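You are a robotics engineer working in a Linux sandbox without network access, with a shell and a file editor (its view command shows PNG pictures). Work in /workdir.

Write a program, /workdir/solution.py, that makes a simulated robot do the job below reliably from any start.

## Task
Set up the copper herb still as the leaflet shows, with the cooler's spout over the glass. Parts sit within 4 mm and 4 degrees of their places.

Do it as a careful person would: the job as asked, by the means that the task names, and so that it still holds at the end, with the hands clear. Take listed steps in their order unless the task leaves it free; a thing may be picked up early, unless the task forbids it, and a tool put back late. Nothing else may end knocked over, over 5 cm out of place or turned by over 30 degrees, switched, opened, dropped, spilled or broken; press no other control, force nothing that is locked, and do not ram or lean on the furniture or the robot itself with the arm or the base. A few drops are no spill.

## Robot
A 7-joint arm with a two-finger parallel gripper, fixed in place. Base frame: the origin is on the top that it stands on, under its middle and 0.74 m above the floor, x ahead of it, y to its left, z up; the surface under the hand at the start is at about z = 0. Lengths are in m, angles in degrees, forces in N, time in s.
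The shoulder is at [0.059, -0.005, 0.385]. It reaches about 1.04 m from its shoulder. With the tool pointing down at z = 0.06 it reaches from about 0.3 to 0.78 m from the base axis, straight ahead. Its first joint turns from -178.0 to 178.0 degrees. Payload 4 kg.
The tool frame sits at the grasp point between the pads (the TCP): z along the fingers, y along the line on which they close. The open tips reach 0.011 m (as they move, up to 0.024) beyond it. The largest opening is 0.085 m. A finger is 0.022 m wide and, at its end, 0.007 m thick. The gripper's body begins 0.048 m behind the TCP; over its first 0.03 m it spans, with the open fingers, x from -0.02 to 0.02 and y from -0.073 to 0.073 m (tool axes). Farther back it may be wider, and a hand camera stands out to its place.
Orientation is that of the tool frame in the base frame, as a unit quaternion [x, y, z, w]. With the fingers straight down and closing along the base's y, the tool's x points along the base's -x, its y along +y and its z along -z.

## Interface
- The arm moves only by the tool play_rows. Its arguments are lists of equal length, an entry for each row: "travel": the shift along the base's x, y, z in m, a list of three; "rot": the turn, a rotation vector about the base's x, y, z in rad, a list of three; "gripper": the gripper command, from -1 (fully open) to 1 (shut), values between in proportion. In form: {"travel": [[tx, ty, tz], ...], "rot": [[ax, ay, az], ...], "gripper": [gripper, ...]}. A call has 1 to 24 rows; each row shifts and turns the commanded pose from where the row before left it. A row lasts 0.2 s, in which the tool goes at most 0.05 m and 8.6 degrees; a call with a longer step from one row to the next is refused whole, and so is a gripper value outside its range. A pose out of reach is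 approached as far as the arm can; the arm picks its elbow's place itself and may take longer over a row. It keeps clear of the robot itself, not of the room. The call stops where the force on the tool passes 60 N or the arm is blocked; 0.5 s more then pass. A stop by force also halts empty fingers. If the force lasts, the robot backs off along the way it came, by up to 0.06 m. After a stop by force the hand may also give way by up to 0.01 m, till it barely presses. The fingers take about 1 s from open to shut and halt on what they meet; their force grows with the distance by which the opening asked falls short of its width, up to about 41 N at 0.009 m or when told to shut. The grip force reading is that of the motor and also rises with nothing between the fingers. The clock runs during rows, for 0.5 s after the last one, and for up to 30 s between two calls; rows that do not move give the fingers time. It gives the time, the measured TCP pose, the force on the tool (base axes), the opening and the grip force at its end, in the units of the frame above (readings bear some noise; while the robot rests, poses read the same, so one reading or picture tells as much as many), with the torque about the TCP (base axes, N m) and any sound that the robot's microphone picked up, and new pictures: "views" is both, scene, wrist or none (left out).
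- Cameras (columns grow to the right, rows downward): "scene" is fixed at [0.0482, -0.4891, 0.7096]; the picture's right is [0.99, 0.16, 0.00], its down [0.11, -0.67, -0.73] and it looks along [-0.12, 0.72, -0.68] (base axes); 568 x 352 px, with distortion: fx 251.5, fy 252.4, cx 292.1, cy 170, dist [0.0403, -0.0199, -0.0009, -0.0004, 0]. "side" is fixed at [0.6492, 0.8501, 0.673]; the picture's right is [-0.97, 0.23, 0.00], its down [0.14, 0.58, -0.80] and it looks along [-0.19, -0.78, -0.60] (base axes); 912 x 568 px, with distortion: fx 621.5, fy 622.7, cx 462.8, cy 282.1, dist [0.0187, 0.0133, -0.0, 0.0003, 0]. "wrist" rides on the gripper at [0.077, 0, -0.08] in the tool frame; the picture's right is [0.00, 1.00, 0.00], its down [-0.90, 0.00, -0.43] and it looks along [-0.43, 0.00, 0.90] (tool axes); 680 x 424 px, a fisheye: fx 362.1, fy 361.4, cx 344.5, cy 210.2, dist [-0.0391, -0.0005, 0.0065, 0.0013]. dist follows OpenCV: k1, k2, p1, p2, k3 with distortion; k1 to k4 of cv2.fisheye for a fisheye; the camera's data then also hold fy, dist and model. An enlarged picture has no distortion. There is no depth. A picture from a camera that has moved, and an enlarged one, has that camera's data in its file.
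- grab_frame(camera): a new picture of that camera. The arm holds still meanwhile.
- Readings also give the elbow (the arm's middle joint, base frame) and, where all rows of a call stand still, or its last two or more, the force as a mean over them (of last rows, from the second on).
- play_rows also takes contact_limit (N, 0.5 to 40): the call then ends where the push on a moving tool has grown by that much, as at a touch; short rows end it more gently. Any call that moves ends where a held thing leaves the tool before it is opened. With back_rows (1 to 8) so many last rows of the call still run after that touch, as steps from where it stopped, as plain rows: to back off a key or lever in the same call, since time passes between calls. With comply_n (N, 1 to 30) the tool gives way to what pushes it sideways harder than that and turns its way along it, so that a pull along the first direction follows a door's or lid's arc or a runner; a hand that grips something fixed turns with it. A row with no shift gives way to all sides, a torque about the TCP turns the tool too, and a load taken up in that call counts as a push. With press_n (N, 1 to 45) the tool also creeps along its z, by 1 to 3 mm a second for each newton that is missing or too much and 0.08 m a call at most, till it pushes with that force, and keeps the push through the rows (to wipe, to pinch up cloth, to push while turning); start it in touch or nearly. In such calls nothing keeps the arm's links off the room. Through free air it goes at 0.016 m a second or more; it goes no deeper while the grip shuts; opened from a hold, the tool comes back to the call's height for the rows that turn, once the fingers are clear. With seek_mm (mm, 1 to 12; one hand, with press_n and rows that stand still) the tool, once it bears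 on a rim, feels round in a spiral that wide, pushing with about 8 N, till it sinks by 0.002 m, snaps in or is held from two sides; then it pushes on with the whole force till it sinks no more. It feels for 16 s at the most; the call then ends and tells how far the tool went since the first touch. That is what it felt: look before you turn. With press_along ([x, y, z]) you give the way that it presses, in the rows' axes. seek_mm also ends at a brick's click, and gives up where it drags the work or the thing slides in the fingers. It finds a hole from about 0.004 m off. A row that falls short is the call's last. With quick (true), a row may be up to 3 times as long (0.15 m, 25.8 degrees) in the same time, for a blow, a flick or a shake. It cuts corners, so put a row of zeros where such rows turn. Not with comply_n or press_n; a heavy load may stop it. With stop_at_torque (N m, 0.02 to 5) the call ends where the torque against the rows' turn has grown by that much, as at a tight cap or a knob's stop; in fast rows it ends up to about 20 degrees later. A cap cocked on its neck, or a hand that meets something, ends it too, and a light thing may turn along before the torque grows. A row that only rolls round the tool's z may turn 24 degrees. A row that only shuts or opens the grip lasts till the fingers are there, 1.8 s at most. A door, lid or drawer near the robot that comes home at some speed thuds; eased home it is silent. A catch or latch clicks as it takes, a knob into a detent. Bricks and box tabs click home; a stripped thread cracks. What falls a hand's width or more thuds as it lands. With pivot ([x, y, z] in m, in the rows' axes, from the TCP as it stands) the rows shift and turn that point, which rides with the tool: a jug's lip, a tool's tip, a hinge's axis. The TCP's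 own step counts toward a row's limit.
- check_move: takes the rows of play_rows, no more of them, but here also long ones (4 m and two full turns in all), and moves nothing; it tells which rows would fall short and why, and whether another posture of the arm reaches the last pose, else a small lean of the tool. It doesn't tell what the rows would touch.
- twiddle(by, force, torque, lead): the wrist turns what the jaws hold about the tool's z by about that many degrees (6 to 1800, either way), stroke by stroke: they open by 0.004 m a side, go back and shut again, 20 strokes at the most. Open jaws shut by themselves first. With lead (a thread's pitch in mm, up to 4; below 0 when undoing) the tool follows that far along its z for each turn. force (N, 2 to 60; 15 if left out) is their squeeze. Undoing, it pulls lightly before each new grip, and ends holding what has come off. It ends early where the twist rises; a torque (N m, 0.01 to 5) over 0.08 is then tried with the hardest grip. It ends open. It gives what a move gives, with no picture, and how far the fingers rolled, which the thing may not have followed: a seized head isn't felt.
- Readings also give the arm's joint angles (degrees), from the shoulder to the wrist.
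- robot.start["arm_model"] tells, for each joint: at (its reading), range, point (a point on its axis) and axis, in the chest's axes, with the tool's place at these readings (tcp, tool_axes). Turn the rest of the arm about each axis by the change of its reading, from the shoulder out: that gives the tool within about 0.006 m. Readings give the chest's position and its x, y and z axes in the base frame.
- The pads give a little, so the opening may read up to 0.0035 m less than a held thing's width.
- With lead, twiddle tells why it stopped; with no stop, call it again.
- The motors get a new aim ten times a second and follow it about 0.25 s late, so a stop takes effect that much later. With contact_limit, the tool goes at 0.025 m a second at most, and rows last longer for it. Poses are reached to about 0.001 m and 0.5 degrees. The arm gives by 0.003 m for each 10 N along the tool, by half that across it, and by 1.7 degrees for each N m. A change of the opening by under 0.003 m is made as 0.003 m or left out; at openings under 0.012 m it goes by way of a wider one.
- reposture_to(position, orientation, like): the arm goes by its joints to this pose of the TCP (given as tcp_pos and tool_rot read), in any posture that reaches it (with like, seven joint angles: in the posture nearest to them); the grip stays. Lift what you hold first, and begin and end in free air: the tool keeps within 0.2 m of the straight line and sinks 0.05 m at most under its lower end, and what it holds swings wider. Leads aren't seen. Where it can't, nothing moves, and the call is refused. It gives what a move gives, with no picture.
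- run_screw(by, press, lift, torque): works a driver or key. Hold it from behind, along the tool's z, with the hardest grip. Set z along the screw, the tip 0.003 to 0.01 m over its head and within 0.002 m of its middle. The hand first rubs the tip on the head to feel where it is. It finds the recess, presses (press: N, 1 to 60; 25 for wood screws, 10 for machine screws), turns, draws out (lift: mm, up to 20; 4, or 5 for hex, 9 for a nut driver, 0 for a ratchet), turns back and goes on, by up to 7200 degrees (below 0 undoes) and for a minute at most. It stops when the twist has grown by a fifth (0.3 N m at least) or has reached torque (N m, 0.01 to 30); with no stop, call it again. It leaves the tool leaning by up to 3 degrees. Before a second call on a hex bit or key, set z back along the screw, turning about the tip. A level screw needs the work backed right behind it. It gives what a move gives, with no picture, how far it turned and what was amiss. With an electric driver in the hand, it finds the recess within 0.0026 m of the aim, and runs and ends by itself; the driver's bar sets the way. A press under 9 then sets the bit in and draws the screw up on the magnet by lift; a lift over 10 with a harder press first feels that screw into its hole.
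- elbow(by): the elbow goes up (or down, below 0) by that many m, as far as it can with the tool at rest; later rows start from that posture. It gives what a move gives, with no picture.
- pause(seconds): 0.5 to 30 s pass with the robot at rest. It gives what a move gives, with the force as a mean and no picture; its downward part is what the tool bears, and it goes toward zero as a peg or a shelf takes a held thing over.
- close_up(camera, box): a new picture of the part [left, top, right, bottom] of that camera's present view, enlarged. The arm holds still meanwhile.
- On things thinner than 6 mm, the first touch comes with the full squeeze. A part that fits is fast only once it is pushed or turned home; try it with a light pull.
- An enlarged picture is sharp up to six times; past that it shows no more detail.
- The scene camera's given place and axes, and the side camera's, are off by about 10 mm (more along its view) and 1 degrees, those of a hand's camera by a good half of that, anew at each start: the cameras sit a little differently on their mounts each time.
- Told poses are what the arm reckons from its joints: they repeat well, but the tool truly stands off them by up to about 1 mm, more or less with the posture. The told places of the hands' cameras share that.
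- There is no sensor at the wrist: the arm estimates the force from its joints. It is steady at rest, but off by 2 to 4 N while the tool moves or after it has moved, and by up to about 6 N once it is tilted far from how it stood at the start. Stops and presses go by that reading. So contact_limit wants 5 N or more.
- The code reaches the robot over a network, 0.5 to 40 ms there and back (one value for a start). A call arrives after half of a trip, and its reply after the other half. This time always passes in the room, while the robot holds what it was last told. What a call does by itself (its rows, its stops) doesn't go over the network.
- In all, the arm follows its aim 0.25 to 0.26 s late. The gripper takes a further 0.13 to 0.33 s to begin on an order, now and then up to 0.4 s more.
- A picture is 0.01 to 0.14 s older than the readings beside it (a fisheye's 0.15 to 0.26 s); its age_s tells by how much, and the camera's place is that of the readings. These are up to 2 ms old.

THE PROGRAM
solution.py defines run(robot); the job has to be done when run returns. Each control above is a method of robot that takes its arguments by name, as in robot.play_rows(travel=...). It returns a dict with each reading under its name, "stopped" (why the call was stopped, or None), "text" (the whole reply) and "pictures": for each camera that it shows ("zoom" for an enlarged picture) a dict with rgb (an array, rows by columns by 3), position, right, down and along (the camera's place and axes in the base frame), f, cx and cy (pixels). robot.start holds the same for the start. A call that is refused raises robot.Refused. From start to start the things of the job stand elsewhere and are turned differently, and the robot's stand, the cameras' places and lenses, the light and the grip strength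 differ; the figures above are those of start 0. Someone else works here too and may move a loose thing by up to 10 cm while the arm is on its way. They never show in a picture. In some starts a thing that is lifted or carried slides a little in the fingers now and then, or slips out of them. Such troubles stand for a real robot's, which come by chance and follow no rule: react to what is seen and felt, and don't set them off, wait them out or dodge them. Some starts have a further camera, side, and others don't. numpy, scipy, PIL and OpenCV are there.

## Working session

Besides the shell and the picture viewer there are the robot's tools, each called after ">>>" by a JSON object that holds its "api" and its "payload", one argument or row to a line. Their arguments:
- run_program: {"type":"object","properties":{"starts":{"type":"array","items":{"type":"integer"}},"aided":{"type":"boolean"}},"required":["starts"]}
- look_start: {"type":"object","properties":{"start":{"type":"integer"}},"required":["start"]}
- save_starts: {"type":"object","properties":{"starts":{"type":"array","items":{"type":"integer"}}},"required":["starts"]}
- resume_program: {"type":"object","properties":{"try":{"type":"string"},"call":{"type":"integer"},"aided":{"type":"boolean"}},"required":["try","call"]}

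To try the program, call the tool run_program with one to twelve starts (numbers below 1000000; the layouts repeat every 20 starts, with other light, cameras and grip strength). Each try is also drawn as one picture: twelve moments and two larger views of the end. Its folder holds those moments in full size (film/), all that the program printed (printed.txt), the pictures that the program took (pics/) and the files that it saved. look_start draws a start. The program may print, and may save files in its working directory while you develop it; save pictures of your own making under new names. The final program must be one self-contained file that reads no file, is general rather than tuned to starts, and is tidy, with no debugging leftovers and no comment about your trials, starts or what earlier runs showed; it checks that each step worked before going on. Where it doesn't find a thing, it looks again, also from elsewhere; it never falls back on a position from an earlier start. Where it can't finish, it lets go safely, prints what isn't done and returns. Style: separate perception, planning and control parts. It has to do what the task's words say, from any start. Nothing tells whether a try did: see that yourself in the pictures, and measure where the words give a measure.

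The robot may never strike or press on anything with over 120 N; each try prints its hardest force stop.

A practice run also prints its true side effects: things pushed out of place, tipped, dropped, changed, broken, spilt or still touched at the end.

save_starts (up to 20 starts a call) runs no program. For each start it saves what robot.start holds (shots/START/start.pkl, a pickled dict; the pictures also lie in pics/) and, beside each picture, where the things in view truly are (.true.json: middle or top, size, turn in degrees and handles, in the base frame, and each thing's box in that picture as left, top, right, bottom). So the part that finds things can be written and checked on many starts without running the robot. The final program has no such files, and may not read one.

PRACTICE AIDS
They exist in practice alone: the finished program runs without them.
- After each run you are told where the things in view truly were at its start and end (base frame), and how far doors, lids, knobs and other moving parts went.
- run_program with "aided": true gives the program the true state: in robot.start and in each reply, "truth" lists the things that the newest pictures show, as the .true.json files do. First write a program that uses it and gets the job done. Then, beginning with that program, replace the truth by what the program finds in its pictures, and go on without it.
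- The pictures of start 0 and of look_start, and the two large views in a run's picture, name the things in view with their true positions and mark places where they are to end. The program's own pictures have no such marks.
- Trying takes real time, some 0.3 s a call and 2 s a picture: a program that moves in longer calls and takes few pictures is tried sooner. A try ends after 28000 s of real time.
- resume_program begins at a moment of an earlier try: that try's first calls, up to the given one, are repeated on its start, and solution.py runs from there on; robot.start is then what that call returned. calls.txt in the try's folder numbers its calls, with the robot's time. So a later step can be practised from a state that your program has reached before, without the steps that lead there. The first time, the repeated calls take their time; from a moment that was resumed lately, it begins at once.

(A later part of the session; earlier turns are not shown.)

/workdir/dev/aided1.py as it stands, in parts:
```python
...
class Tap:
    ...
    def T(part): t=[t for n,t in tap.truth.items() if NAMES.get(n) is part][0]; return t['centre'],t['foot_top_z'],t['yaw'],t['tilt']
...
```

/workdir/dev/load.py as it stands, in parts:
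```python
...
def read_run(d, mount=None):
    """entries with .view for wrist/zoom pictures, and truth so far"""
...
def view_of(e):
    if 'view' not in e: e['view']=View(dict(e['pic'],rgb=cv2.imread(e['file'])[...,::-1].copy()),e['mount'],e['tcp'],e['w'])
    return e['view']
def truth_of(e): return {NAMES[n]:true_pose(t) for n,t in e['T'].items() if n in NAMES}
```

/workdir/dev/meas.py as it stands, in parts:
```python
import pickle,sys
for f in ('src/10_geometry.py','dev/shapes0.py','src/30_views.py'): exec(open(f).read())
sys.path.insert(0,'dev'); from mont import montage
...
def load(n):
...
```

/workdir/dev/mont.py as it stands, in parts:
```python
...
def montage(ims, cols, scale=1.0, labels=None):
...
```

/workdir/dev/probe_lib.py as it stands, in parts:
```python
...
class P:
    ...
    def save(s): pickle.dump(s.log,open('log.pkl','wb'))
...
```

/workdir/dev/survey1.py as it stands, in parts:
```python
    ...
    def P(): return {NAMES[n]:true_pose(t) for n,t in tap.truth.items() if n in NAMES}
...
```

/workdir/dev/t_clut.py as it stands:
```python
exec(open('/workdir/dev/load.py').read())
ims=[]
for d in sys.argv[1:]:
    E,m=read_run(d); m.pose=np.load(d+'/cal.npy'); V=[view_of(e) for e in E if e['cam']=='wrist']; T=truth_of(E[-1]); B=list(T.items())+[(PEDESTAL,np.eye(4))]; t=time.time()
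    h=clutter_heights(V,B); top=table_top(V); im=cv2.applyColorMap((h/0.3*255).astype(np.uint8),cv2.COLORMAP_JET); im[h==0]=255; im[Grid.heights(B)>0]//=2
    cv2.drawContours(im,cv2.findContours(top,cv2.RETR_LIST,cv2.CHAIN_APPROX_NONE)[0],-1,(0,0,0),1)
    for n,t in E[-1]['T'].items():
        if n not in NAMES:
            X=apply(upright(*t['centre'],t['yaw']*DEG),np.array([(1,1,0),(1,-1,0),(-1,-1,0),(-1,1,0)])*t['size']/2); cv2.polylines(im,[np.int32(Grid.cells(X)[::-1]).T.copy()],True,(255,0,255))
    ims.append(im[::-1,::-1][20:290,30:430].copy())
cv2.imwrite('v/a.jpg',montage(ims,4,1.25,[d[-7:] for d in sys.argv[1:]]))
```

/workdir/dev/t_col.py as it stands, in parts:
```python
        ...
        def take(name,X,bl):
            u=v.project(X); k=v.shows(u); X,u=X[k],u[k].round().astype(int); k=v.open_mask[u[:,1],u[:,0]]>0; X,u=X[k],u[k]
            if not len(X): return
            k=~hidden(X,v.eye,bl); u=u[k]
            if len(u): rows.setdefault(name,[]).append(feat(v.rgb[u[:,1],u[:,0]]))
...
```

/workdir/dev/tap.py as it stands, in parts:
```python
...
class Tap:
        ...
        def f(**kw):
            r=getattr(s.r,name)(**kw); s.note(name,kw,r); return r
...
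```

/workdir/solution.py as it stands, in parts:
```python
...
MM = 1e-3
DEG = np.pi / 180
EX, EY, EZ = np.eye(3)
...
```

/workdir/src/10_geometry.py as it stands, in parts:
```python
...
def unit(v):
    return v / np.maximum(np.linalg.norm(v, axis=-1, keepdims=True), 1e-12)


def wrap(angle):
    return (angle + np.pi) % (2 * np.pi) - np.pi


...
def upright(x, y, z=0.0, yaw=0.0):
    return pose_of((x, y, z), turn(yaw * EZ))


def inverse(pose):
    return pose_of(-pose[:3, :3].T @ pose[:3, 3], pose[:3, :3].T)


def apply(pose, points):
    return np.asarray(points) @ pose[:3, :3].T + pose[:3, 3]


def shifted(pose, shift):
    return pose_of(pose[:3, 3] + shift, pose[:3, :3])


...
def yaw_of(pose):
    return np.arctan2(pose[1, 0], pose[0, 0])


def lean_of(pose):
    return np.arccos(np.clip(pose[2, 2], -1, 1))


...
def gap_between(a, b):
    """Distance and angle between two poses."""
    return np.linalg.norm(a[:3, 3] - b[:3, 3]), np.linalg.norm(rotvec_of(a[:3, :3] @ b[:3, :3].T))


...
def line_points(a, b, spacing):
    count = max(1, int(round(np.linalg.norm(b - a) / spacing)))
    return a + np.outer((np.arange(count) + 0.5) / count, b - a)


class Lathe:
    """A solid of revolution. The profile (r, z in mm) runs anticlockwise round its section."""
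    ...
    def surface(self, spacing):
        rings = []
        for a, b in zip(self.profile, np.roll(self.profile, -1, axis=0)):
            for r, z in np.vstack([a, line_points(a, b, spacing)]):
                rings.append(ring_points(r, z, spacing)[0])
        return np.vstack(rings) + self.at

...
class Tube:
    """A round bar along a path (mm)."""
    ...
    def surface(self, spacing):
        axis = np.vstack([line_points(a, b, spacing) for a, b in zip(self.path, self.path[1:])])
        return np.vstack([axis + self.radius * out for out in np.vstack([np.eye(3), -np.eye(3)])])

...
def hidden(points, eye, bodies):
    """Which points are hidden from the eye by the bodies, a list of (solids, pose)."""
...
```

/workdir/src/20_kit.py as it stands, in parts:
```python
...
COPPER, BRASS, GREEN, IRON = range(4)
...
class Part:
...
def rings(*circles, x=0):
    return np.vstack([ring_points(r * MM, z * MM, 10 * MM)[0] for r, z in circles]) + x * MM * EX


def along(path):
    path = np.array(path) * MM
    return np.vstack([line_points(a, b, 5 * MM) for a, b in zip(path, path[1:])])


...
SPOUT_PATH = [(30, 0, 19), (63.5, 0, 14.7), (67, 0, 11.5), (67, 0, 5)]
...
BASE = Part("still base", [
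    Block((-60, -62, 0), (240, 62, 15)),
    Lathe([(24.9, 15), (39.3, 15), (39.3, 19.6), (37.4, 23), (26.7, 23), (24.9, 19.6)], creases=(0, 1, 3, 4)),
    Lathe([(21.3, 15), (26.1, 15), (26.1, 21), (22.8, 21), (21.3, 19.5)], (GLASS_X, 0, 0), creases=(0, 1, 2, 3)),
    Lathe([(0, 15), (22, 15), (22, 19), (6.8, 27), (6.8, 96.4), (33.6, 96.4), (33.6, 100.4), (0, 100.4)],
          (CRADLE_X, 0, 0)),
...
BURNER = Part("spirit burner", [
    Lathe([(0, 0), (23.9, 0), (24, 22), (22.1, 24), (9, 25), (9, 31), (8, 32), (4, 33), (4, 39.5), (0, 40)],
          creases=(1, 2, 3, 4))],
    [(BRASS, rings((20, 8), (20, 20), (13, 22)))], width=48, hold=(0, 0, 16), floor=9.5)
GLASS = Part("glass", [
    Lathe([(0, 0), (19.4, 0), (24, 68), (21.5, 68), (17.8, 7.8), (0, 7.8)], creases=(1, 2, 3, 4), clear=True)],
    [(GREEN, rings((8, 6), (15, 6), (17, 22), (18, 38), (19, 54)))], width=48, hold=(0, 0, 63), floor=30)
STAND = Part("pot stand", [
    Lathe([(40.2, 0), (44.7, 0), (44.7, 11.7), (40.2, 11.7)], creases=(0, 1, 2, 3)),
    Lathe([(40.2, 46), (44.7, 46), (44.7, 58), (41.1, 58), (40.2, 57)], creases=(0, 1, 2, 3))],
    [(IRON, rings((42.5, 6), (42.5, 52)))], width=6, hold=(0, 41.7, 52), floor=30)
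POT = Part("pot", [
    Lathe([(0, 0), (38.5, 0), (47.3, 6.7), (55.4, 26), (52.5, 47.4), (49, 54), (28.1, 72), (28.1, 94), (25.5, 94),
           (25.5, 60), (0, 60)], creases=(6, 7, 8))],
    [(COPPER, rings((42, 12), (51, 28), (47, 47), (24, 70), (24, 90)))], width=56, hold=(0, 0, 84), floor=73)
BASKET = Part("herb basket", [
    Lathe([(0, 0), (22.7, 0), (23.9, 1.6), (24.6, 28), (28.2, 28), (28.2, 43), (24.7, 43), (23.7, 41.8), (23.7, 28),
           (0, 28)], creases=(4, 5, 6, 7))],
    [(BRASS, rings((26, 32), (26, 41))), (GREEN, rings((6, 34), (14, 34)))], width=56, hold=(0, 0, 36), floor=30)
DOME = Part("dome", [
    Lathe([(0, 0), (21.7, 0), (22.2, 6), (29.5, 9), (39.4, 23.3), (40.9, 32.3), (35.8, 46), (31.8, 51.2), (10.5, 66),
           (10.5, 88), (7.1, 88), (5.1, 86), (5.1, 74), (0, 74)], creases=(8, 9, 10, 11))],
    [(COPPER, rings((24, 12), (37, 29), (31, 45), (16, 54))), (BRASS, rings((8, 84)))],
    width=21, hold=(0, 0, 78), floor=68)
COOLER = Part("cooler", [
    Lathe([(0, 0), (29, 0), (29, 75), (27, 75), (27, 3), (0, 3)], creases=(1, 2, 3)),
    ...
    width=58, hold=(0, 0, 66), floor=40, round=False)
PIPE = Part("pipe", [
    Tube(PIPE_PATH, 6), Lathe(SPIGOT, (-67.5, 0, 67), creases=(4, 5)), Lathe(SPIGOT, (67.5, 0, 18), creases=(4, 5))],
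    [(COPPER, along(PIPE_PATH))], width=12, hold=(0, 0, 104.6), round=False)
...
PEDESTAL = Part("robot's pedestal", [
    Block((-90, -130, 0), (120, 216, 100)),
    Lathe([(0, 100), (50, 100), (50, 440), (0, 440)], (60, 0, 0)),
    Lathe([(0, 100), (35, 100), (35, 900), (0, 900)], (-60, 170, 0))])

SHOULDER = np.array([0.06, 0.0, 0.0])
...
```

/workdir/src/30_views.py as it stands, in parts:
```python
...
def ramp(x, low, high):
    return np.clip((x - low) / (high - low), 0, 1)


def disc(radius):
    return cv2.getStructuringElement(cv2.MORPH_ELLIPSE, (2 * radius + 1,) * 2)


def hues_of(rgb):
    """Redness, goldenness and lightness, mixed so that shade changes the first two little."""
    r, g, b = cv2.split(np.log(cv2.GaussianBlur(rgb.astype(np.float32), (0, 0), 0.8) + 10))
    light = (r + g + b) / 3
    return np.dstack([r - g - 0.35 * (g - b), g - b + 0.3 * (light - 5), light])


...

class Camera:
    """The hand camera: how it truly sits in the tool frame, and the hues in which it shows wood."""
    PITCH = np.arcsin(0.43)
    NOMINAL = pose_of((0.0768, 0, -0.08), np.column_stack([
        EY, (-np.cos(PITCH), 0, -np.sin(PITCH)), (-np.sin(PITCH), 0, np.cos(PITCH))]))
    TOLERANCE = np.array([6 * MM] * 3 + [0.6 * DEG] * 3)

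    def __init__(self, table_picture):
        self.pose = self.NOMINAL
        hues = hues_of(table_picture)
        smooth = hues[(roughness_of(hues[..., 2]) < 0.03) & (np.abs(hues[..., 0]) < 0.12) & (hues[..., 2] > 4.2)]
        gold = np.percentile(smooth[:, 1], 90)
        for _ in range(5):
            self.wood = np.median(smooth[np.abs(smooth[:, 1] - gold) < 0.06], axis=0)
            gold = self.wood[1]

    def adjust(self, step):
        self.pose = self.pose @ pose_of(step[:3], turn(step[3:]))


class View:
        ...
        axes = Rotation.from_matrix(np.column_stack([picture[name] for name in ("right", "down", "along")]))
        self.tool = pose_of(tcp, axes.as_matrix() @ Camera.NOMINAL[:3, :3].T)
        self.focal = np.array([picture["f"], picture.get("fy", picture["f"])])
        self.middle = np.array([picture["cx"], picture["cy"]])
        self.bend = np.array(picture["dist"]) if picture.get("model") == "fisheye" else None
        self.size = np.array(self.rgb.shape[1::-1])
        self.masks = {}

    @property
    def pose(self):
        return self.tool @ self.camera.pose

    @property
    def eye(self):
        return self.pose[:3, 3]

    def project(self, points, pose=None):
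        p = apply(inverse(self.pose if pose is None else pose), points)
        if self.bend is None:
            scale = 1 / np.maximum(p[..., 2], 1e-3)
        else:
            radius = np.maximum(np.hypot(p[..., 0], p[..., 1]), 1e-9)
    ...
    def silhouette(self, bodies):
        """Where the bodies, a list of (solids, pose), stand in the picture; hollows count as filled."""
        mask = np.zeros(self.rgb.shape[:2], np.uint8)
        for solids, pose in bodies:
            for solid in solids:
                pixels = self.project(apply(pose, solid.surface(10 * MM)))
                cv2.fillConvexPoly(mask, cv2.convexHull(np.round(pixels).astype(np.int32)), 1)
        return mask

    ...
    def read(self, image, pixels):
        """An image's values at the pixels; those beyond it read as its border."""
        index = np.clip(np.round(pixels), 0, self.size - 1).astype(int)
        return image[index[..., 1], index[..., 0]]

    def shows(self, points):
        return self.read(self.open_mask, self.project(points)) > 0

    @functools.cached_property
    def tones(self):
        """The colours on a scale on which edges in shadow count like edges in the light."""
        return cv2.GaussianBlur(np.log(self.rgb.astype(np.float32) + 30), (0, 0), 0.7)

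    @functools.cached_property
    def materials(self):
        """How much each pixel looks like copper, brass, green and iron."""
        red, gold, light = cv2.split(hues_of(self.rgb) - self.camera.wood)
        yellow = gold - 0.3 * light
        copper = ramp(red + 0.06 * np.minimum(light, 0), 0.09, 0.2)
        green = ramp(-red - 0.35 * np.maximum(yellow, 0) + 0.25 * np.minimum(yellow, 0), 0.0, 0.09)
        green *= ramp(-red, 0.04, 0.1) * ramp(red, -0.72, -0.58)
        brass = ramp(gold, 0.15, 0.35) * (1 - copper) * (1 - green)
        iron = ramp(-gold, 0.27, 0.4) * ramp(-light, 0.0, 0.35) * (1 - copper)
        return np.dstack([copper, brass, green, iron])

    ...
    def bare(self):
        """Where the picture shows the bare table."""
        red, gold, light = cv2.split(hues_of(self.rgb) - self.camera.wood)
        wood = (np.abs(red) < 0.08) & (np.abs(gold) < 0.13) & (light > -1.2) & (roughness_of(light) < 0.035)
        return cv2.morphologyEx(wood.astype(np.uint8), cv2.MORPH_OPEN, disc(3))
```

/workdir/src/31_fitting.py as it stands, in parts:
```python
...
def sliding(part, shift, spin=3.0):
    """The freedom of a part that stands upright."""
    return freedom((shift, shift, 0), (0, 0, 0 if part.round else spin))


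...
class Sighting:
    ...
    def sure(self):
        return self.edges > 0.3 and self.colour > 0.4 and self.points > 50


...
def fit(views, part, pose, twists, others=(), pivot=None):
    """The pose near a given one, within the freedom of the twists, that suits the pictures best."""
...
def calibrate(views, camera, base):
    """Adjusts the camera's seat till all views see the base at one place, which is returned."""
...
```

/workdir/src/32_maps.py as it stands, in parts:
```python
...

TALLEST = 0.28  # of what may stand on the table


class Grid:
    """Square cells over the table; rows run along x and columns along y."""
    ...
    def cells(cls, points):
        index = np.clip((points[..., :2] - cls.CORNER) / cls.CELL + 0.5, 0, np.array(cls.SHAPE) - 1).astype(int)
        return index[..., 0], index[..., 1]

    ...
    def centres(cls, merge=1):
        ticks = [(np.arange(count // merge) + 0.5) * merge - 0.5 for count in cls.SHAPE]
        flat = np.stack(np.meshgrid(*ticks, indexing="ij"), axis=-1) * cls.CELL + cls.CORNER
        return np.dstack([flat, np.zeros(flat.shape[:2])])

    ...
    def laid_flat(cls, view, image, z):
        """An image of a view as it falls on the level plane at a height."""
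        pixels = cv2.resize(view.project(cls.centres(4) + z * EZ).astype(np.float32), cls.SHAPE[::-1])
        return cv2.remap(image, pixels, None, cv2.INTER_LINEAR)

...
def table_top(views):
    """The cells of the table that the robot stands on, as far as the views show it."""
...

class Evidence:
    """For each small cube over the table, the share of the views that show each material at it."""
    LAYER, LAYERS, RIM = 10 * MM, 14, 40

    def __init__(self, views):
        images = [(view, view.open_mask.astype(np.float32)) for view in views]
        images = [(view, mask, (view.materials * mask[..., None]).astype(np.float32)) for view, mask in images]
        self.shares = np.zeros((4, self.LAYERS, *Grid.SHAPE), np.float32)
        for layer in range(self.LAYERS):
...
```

View /workdir/v/a.jpg

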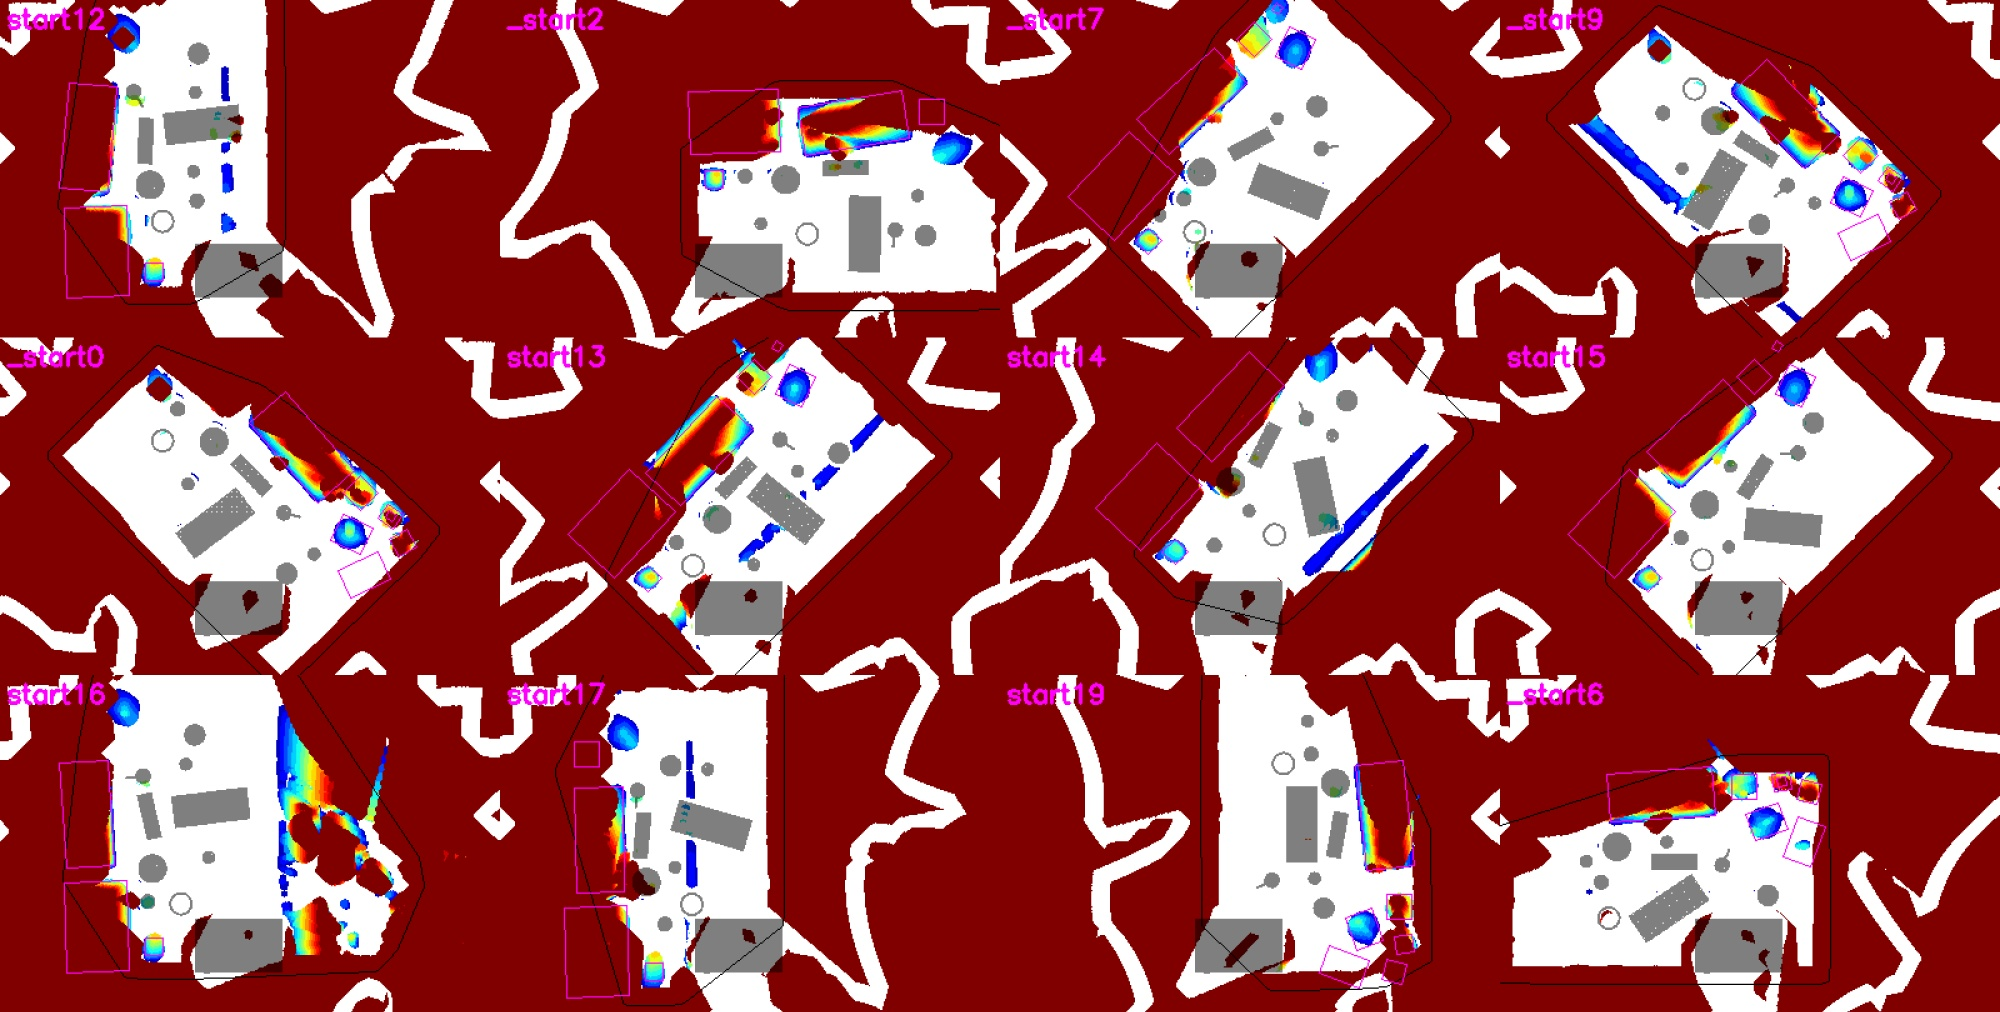

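```bash
cd /workdir && cat > dev/t_jug.py <<'EOF'
exec(open('/workdir/dev/load.py').read())
ims=[]
for d in ('011_start0','011_start6','010_start9','011_start19'):
    E,m=read_run('runs/'+d); m.pose=np.load('runs/'+d+'/cal.npy'); n=[n for n in E[-1]['T'] if 'jug' in n]; t=E[-1]['T'][n[0]]; k=0
    for e in E:
        v=view_of(e); u=v.project(np.array(t['centre']))
        if e['cam']=='wrist' and v.shows(np.array([t['centre']]))[0] and k<3:
            k+=1; h=hues_of(v.rgb)-m.wood; c=lambda im:cv2.getRectSubPix(np.ascontiguousarray(im),(200,200),tuple(u))
            ims+=[c(v.rgb[...,::-1]),c(cv2.applyColorMap((h[...,1]*400+128).clip(0,255).astype(np.uint8),cv2.COLORMAP_JET)),c(np.dstack([v.bare*200]*3))]
print(t)
E,m=read_run('runs/011_start16')
for e in [e for e in E if e['cam']=='wrist'][3:15:4]:
    v=view_of(e); h=hues_of(v.rgb)-m.wood; c=lambda im:cv2.resize(im,(200,200),interpolation=cv2.INTER_AREA)
    ims+=[c(v.rgb[...,::-1]),c(cv2.applyColorMap((h[...,1]*400+128).clip(0,255).astype(np.uint8),cv2.COLORMAP_JET)),c(np.dstack([v.bare*200]*3))]
cv2.imwrite('v/a.jpg',montage(ims,9,1))
EOF
python dev/t_jug.py
```

```text
{'name': 'measuring jug', 'centre': [-0.07, -0.38, 0.073], 'size': [0.173, 0.12, 0.145], 'yaw': -110.0, 'tilt': 0, 'foot_top_z': [0.0, 0.145], 'handles': [[-0.097, -0.456, 0.08]]}
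```

View /workdir/v/a.jpg

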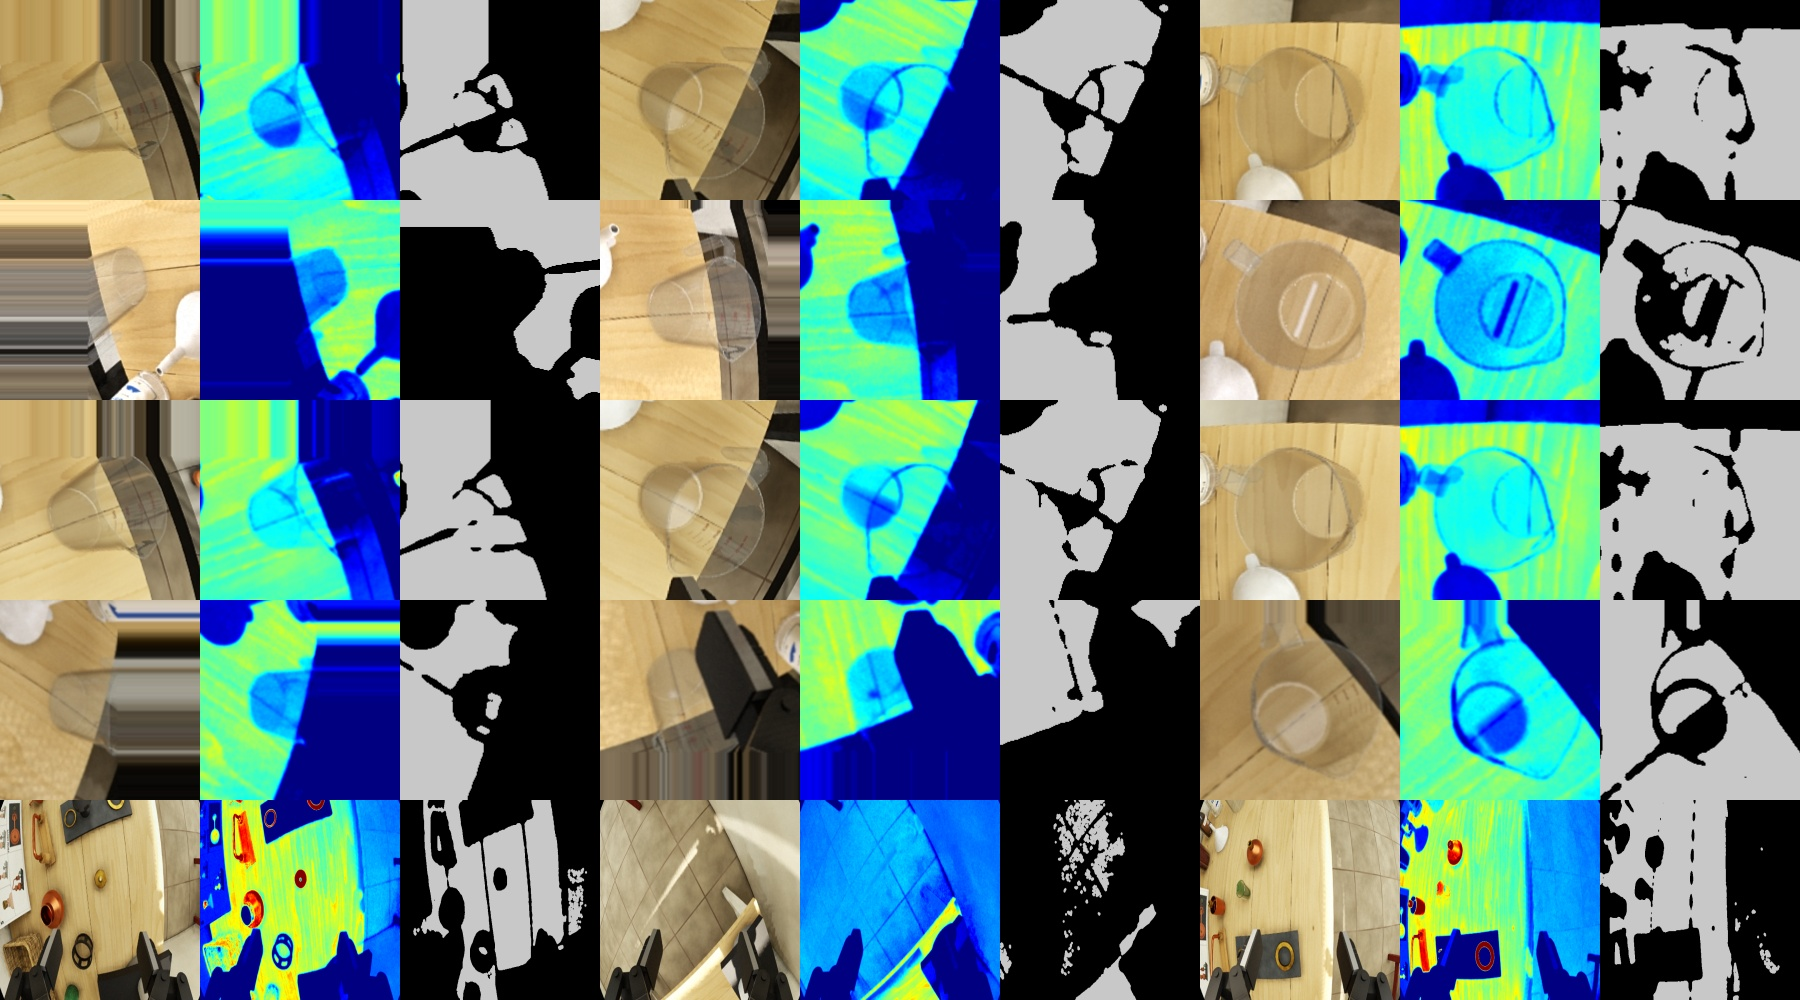

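```bash
cd /workdir && cat > dev/t_gold.py <<'EOF'
exec(open('/workdir/dev/load.py').read())
ims=[]
for d in sorted(glob.glob('runs/01[01]_*')):
    E,m=read_run(d); m.pose=np.load(d+'/cal.npy'); V=[view_of(e) for e in E if e['cam']=='wrist']; G=[];L=[]
    for v in V:
        h=cv2.GaussianBlur((hues_of(v.rgb)-m.wood).astype(np.float32),(0,0),2); f=Grid.laid_flat(v,h,0.01); k=Grid.laid_flat(v,v.open_mask,0.01)>0
        G.append(np.where(k,f[...,1],-1)); L.append(np.where(k,f[...,2],-3))
    g=np.max(G,0); l=np.max(L,0)
    im=cv2.applyColorMap((g*600+150).clip(0,255).astype(np.uint8),cv2.COLORMAP_JET); im[(g<-0.05)&(l>0.25)]=255
    for n,t in E[-1]['T'].items():
        if 'jug' in n:
            X=apply(upright(*t['centre'],t['yaw']*DEG),np.array([(1,1,0),(1,-1,0),(-1,-1,0),(-1,1,0)])*t['size']/2); cv2.polylines(im,[np.int32(Grid.cells(X)[::-1]).T.copy()],True,(255,0,255))
    ims.append(im[::-1,::-1][20:290,30:430].copy())
cv2.imwrite('v/a.jpg',montage(ims,4,1.1))
EOF
python dev/t_gold.py
```

```text
(no output)
```

View /workdir/v/a.jpg

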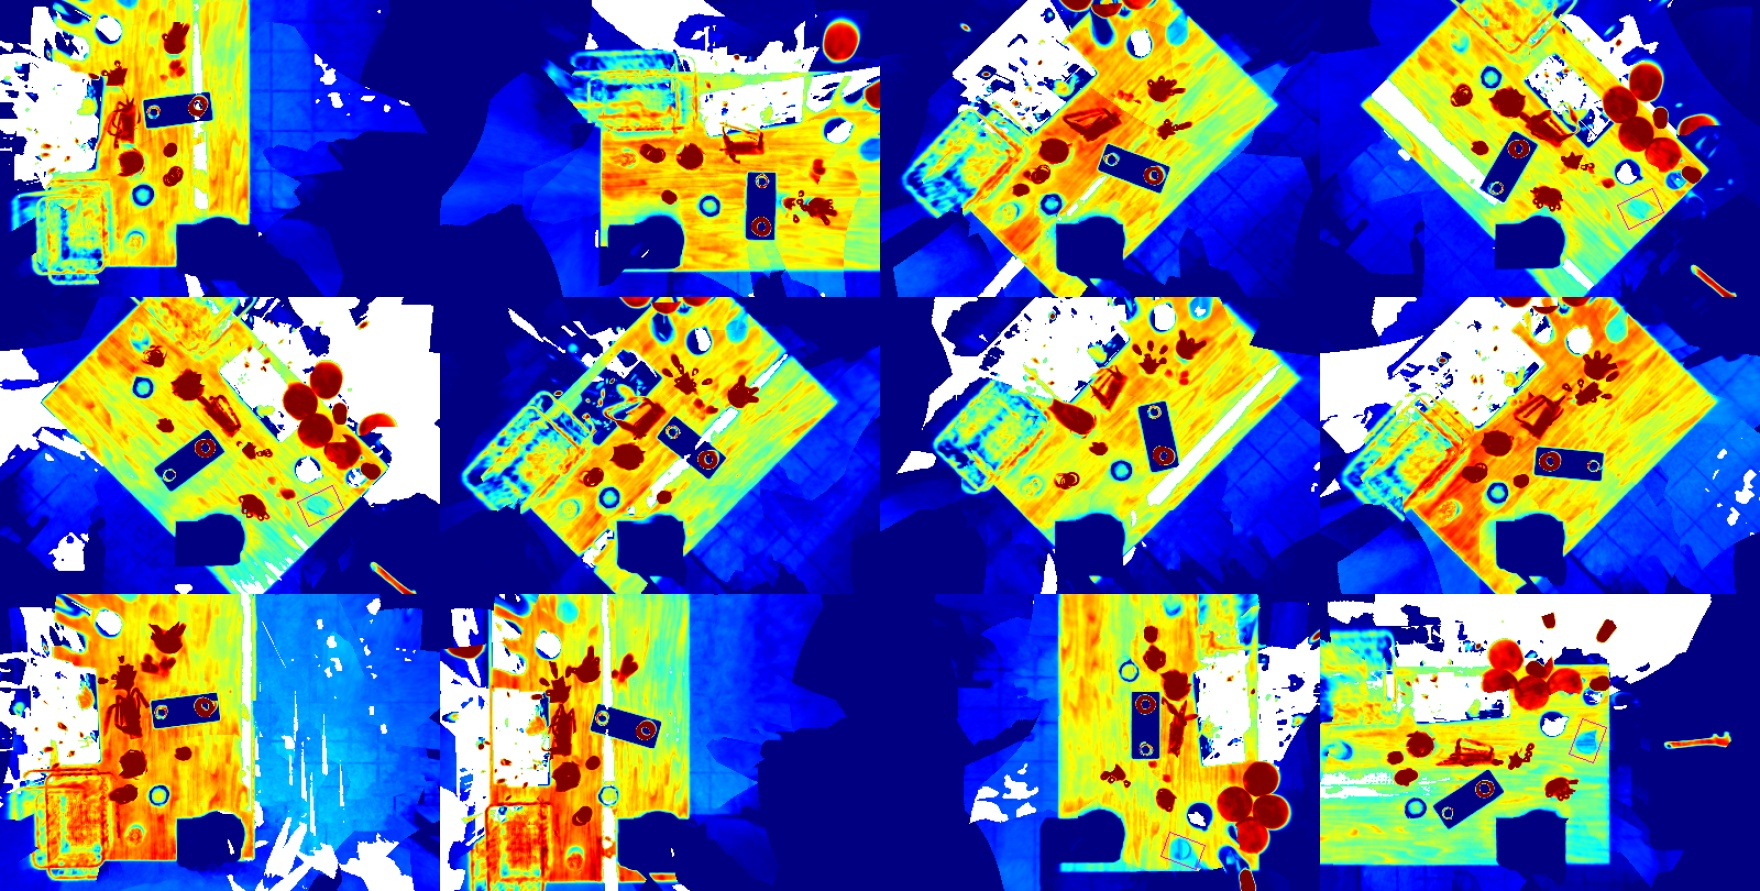

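```bash
cd /workdir && python - <<'EOF'
s=open('src/32_maps.py').read()
s=s[:s.index('class Evidence:')]+'''def faint_things(views):
    """The feet of clear things: compact patches of the table that look a little greyer from all sides."""
    hues = np.max([np.where(Grid.laid_flat(view, view.open_mask, 0.01)[..., None],
                            Grid.laid_flat(view, cv2.GaussianBlur(view.hues, (0, 0), 2), 0.01), -1) for view in views], 0)
    gold = np.uint8(255 * ramp(hues[..., 1], -0.3, 0.2))
    greyer = (cv2.medianBlur(gold, 41) > gold + 20.0) & (hues[..., 1] > -0.2) & (hues[..., 2] < 0.25)
    _, labels, stats, _ = cv2.connectedComponentsWithStats(cv2.morphologyEx(np.uint8(greyer), cv2.MORPH_OPEN, disc(4)))
    return np.isin(labels, np.flatnonzero(stats[:, cv2.CC_STAT_AREA] < 500))


def clutter_heights(views, bodies, top):
    """How high things other than the known bodies may stand: the room through which no view sees the table."""
    clear = []
    for view in views:
        telling = cv2.morphologyEx(np.uint8(view.materials.max(axis=2) > 0.15), cv2.MORPH_OPEN, disc(1))
        known = cv2.dilate(view.silhouette([(part.solids, pose) for part, pose in bodies]) & telling, disc(11))
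        clear.append((cv2.erode(view.bare, disc(1)) | known) & view.open_mask)
    heights, filled = np.zeros(Grid.SHAPE, np.float32), np.ones(Grid.SHAPE, np.uint8)
    for z in np.arange(0, TALLEST, 0.02):
        filled = cv2.dilate(filled, disc(1)) * (sum(Grid.laid_flat(*pair, z) for pair in zip(views, clear)) == 0)
        filled = cv2.morphologyEx(filled, cv2.MORPH_OPEN, disc(2))
        heights[filled > 0] = min(1.3 * z + 0.02, TALLEST) if z > 0.03 else 0
    faint = faint_things(views) & (cv2.dilate(Grid.heights(bodies), disc(9)) == 0)
    heights = np.maximum(heights, np.float32(0.16) * cv2.dilate(np.uint8(faint), disc(10)))
    return np.where(cv2.dilate(top, disc(10)), heights, np.float32(WALL))


class Evidence:
    """For each small cube over the table, the share of the views that show each material at it."""
    LAYER, LAYERS = 10 * MM, 14

    def __init__(self, views, ignored):
        """What the ignored bodies, a list of (solids, pose), cover in a view counts as not seen."""
        masks = [np.float32(view.open_mask > cv2.dilate(view.silhouette(ignored), disc(2))) for view in views]
        images = [view.materials * mask[..., None] for view, mask in zip(views, masks)]
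        self.shares = np.zeros((4, self.LAYERS, *Grid.SHAPE), np.float32)
        for layer in range(self.LAYERS):
            seen, shown = (sum(Grid.laid_flat(*pair, (layer + 0.5) * self.LAYER) for pair in zip(views, stack))
                           for stack in (masks, images))
            self.shares[:, layer] = shown.transpose(2, 0, 1) / np.maximum(seen, 1.5)

    def mean_at(self, material, points, cells):
        """The mean share at the points, with their origin put on each of the cells."""
        layer = np.clip(points[:, 2] / self.LAYER, 0, self.LAYERS - 1).astype(int)
        row, column = np.round(points[:, :2] / Grid.CELL).astype(int).T
        offsets = (layer * Grid.SHAPE[0] + row) * Grid.SHAPE[1] + column
        return self.shares[material].take(cells[:, None] + offsets, mode="clip").mean(axis=1)

    def likely_poses(self, part, attitudes, region, count):
        """(score, pose) for where, in a region of cells, the part's colours show and stop short round it."""
        main, marks = part.marks[0]
        near = cv2.dilate(np.uint8(self.shares[main].max(axis=0) > 0.3), disc(10))
        cells, found, best = np.flatnonzero(near & region), [], []
        for attitude in attitudes if len(cells) else ():
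            score = sum(weight * self.mean_at(material, apply(attitude, points), cells)
                        for weight, (material, points) in zip((1, 0.4), part.marks))
            score -= self.mean_at(main, halo_of(apply(attitude, marks)), cells)
            found += [(score[k], shifted(attitude, Grid.centres().reshape(-1, 3)[cells[k]]))
                      for k in np.argsort(-score)[:200]]
        for score, pose in sorted(found, key=lambda entry: -entry[0]):
            if len(best) == count or score < 0.1:
                break
            if not any(alike(part, pose, other, 25 * MM, 25 * DEG) for _, other in best):
                best.append((score, pose))
        return best


def halo_of(points):
    """Points a little outside the widest outline of a cloud, seen from above."""
    corners = points[cv2.convexHull(np.float32(points[:, :2]), returnPoints=False)[:, 0]]
    rim = np.vstack([line_points(a, b, 12 * MM) for a, b in zip(corners, np.roll(corners, -1, axis=0))])
    return rim + 12 * MM * np.cross(unit(np.roll(rim, -1, axis=0) - np.roll(rim, 1, axis=0)), EZ)


def alike(part, a, b, distance, angle):
    """Whether two poses of a part are the same to within a distance and an angle."""
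    apart = np.linalg.norm(apply(a, part.centre) - apply(b, part.centre))
    return apart < distance and (lean_of(inverse(a) @ b) if part.round else gap_between(a, b)[1]) < angle


def standing(part):
    """The attitudes in which a part stands upright on the table, or the pipe on its rest."""
    return [upright(0, 0, 0, yaw) for yaw in np.arange(0, 1 if part.round else 360, 6) * DEG]


def with_spout(views, pose, others):
    """The cooler's pose, turned about its axis till the spout lies on copper, and how much copper that is."""
    turns = [pose @ upright(0, 0, 0, yaw) for yaw in np.arange(0, 360, 3) * DEG]
    points = np.array([apply(turned_pose, along(SPOUT_PATH)[1:]) for turned_pose in turns])
    shown, seen = np.zeros((2, len(turns)))
    for view in views:
        pixels = view.project(points)
        free = view.read(view.open_mask > cv2.dilate(view.silhouette([(CAN.solids, pose)]), disc(2)), pixels)
        free &= ~hidden(points.reshape(-1, 3), view.eye, others).reshape(free.shape)
        shown += np.sum(view.read(view.materials[..., COPPER], pixels) * free, axis=1)
        seen += free.sum(axis=1)
    share = ndimage.uniform_filter1d(shown / (seen + 3), 3, mode="wrap")
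    return turns[share.argmax()], share.max()


def find(part, views, region, bodies, count=4):
    """The likeliest sighting of a part in a region of cells, apart from the known bodies, or None."""
    shape = CAN if part is COOLER else part
    others = [(other.solids, pose) for other, pose in bodies]
    ignored = [(other.solids, pose) for other, pose in bodies if other.marks and other.marks[0][0] == part.marks[0][0]]
    rated = [(score, fit(views, shape, pose, sliding(shape, 3), others))
             for score, pose in Evidence(views, ignored).likely_poses(shape, standing(shape), region, count)]
    DEBUG and print('     ', part.name, [(round(score, 2), round(seen.edges, 2), round(seen.colour, 2)) for score, seen in rated])  # DEV
    rated = [(score * seen.edges, seen) for score, seen in rated if seen.sure]
    if not rated:
        return None
    seen = max(rated, key=lambda entry: entry[0])[1]
    if part is COOLER:
        pose, share = with_spout(views, seen.pose, others)
        DEBUG and print('      spout', share)  # DEV
        return fit(views, part, pose, sliding(part, 1, 2), others) if share > 0.3 else None
    return seen
'''
s=s.replace("TALLEST = 0.28  # of what may stand on the table\n","TALLEST = 0.28  # of what may stand on the table\nWALL = 1.0      # the height that the room beyond the table is given\n")
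open('src/32_maps.py','w').write(s)
s=open('src/30_views.py').read()
s=s.replace('''    @functools.cached_property
    def materials(self):''','''    @property
    def hues(self):
        return hues_of(self.rgb) - self.camera.wood

    @functools.cached_property
    def materials(self):''').replace("cv2.split(hues_of(self.rgb) - self.camera.wood)","cv2.split(self.hues)")
s=s.replace("(np.abs(gold) < 0.13)","(np.abs(gold - 0.025) < 0.125)")
s=s.replace("                pixels = self.project(apply(pose, solid.surface(10 * MM)))","                pixels = self.project(apply(pose, coarse_surface(solid)))")
s=s.replace('''class Camera:''','''@functools.lru_cache(maxsize=500)
def coarse_surface(solid):
    return solid.surface(10 * MM)


class Camera:''')
open('src/30_views.py','w').write(s)
s=open('src/31_fitting.py').read()
s=s.replace("self.colour > 0.4","self.colour > 0.3")
open('src/31_fitting.py','w').write(s)
s=open('src/20_kit.py').read()
a=s.index('COOLER = Part('); b=s.index('PIPE = Part(')
s=s[:a]+'''CAN = Part("cooler without its spout", [
    Lathe([(0, 0), (29, 0), (29, 75), (27, 75), (27, 3), (0, 3)], creases=(1, 2, 3)),
    Lathe([(0, 88), (10.5, 88), (10.5, 105), (7.1, 105), (5.1, 103), (5.1, 91), (0, 91)], creases=(1, 2, 3, 4))],
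    [(COPPER, rings((25, 6), (25, 38), (25, 70))), (BRASS, rings((8, 101)))])
COOLER = Part("cooler", [*CAN.solids, Tube(SPOUT_PATH, 2.8)], CAN.marks,
              width=58, hold=(0, 0, 66), floor=40, round=False)
'''+s[b:]
s=s.replace('''(-60, 170, 0))])
''','''(-60, 170, 0))], [(IRON, None)])
''')
open('src/20_kit.py','w').write(s)
EOF
cat > dev/t_det.py <<'EOF'
exec(open('/workdir/dev/load.py').read())
DEBUG=bool(os.environ.get('D'))
def err(p,a,b): return np.r_[(apply(a,p.centre)-apply(b,p.centre))[:2]/MM,0 if p.round else wrap(yaw_of(a)-yaw_of(b))/DEG].round(1)
for d in sys.argv[1:]:
    E,m=read_run(d); E=[e for e in E if e['tag'] in('start','survey','base')]; V=[view_of(e) for e in E if e['cam']=='wrist']; Z=[view_of(e) for e in E if e['cam']=='zoom']; T=truth_of(E[-1]); t=time.time()
    top=table_top(V); P={PEDESTAL:np.eye(4)}; b=Evidence(V,[(PEDESTAL.solids,np.eye(4))]).likely_poses(BASE,standing(BASE),top,1)[0][1]
    P[BASE]=calibrate(V+Z,m,b); out=[]
    for p in (POT,DOME,COOLER,PIPE,STAND,BASKET,BURNER,GLASS):
        s=find(p,V,top,list(P.items()))
        if not s: out.append(p.name+' NONE'); continue
        P[p]=s.pose; out.append('%s%s %.2f %.2f'%(p.name[-4:],'' if alike(p,s.pose,T[p],5*MM,6*DEG) else ' WRONG',s.edges,s.colour))
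    np.save(d+'/cal.npy',m.pose); del P[PEDESTAL]
    print(d[5:],'|'.join(out),'maxerr',np.abs([err(p,P[p],T[p]) for p in P]).max(0),round(time.time()-t),flush=True)
EOF
sed -i 's/h=clutter_heights(V,B); top=table_top(V);/top=table_top(V); h=clutter_heights(V,B,top);/; s/(h\/0.3\*255).astype/(h\/0.3*255).clip(0,255).astype/' dev/t_clut.py
(python dev/t_det.py runs/010_* runs/011_start{0,6} runs/008* runs/009_start{1,2} > v/o1.txt &  python dev/t_det.py runs/011_start1* runs/009_start[3-9] > v/o2.txt; wait); cat v/o1.txt v/o2.txt; time python dev/t_clut.py runs/01[01]_*
```

```text
010_start12 pot 0.54 0.99|dome 0.53 0.89|oler 0.44 0.96|pipe 0.56 0.94|tand 0.48 0.94|sket 0.51 0.76|rner 0.55 0.93|glass NONE maxerr [0.7 0.8 2.1] 16
010_start2 pot 0.44 1.00|dome 0.53 0.91|oler 0.44 0.87|pipe 0.47 0.93|tand 0.43 0.94|sket 0.44 0.73|rner 0.54 0.88|lass 0.39 0.84 maxerr [1.4 1.  1.7] 16
010_start7 pot 0.45 0.99|dome 0.50 0.89|oler 0.37 0.80|pipe 0.51 0.87|tand 0.49 0.92|sket 0.45 0.70|rner 0.55 0.92|lass 0.42 0.39 maxerr [1.2 1.  1.4] 18
010_start9 pot 0.50 0.99|dome 0.60 0.93|oler 0.47 0.89|pipe 0.51 0.97|tand 0.46 0.92|sket 0.55 0.74|rner 0.57 0.94|lass 0.40 0.53 maxerr [2.5 3.  1.4] 22
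011_start0 pot 0.50 0.99|dome 0.56 0.92|oler 0.45 0.85|pipe 0.54 0.95|tand 0.52 0.93|sket 0.54 0.50|rner 0.57 0.96|lass 0.47 0.57 maxerr [1.3 0.7 0.4] 21
011_start6 pot 0.52 0.98|dome 0.58 0.89|oler 0.43 0.85|pipe 0.53 0.86|tand 0.49 0.91|sket 0.53 0.65|rner 0.59 0.91|lass 0.47 0.44 maxerr [1.2 1.  0.6] 19
008_start0 pot 0.51 0.99|dome 0.58 0.93|oler 0.45 0.82|pipe 0.56 0.89|tand 0.48 0.88|sket 0.47 0.55|rner 0.55 0.95|lass 0.42 0.65 maxerr [2.4 1.8 1.9] 16
008_start13 pot 0.47 0.97|dome 0.55 0.79|oler 0.47 0.92|pipe 0.51 0.86|tand 0.46 0.85|sket 0.47 0.77|rner 0.56 0.92|lass WRONG 0.31 0.62 maxerr [289.2 488.1   1.3] 14
008_start19 pot 0.36 0.96|dome 0.40 0.92|oler 0.34 0.85|pipe 0.37 0.97|tand 0.40 0.57|sket 0.38 0.67|rner WRONG 0.41 0.80|lass 0.41 0.55 maxerr [4.5 2.8 2.3] 14
008_start5 pot 0.31 0.95|dome WRONG 0.44 0.82|oler 0.38 0.92|pipe 0.45 0.87|tand 0.40 0.65|sket 0.54 0.82|rner 0.40 0.87|lass 0.39 0.74 maxerr [5.2 3.8 0.6] 14
009_start1 pot 0.48 0.98|dome 0.59 0.89|oler 0.42 0.88|pipe 0.51 0.93|tand 0.44 0.89|sket 0.45 0.54|rner 0.56 0.85|lass 0.49 0.71 maxerr [1.5 1.2 1.6] 16
009_start2 pot 0.38 0.99|dome 0.52 0.88|oler 0.41 0.80|pipe 0.40 0.91|tand 0.41 0.86|sket 0.35 0.66|rner 0.45 0.85|lass 0.33 0.74 maxerr [2.9 2.3 1.1] 15
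011_start13 pot 0.54 0.96|dome 0.54 0.79|oler 0.47 0.88|pipe 0.54 0.83|tand 0.51 0.90|sket 0.50 0.72|rner 0.55 0.90|lass 0.45 0.59 maxerr [1.2 1.3 0.5] 19
011_start14 pot 0.38 0.97|dome 0.47 0.92|oler 0.35 0.91|pipe 0.47 1.00|tand 0.39 0.91|sket 0.35 0.54|rner 0.48 0.92|lass 0.33 0.69 maxerr [1.8 1.3 2.1] 15
011_start15 pot 0.47 0.96|dome 0.59 0.89|oler 0.47 0.87|pipe 0.55 0.97|tand 0.49 0.96|sket 0.51 0.74|rner 0.58 0.88|lass 0.45 0.69 maxerr [1.3 1.5 1. ] 20
011_start16 pot 0.50 0.99|dome 0.55 0.86|oler 0.47 0.92|pipe 0.55 0.99|tand 0.49 0.86|sket 0.51 0.86|rner 0.54 0.92|lass 0.43 0.83 maxerr [1.7 1.  1.6] 22
011_start17 pot 0.47 0.99|dome 0.45 0.88|oler 0.40 0.92|pipe 0.48 0.93|tand 0.45 0.42|sket 0.47 0.83|rner 0.50 0.91|lass 0.40 0.61 maxerr [2.3 1.9 0.2] 15
011_start19 pot 0.38 0.98|dome 0.47 0.89|oler 0.37 0.81|pipe 0.41 0.94|tand 0.45 0.82|sket 0.40 0.71|rner 0.49 0.89|lass 0.41 0.48 maxerr [2.2 1.1 0.6] 17
009_start3 pot 0.43 0.99|dome 0.51 0.87|oler 0.40 0.95|pipe 0.50 0.84|tand 0.43 0.70|sket 0.42 0.70|rner 0.47 0.95|lass 0.35 0.64 maxerr [2. 1. 4.] 16
009_start4 pot 0.40 0.96|dome 0.35 0.87|oler WRONG 0.37 0.81|pipe 0.38 0.88|tand 0.45 0.44|sket 0.42 0.75|rner 0.47 0.84|lass 0.34 0.39 maxerr [6.1 7.8 2.7] 16
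009_start6 pot 0.47 0.96|dome 0.54 0.86|oler 0.42 0.81|pipe 0.50 0.89|tand 0.50 0.93|sket 0.48 0.67|rner 0.53 0.85|lass 0.44 0.53 maxerr [2.  1.6 0.3] 15
009_start7 pot NONE|dome 0.31 0.87|oler 0.32 0.76|pipe 0.35 0.89|tand 0.45 0.80|sket 0.42 0.49|rner 0.39 0.70|lass 0.30 0.56 maxerr [3.9 3.3 0.8] 16
009_start8 pot 0.49 0.97|dome 0.59 0.88|oler 0.48 0.92|pipe 0.53 0.84|tand 0.53 0.89|sket 0.51 0.78|rner 0.56 0.91|lass 0.41 0.67 maxerr [1.4 1.2 0.3] 15
009_start9 pot 0.53 1.00|dome 0.47 0.90|oler 0.41 0.82|pipe 0.53 0.96|tand 0.48 0.88|sket 0.49 0.66|rner 0.58 0.97|glass NONE maxerr [2.1 0.5 0.9] 15
real	0m12.565s
user	0m13.141s
sys	0m1.006s
```

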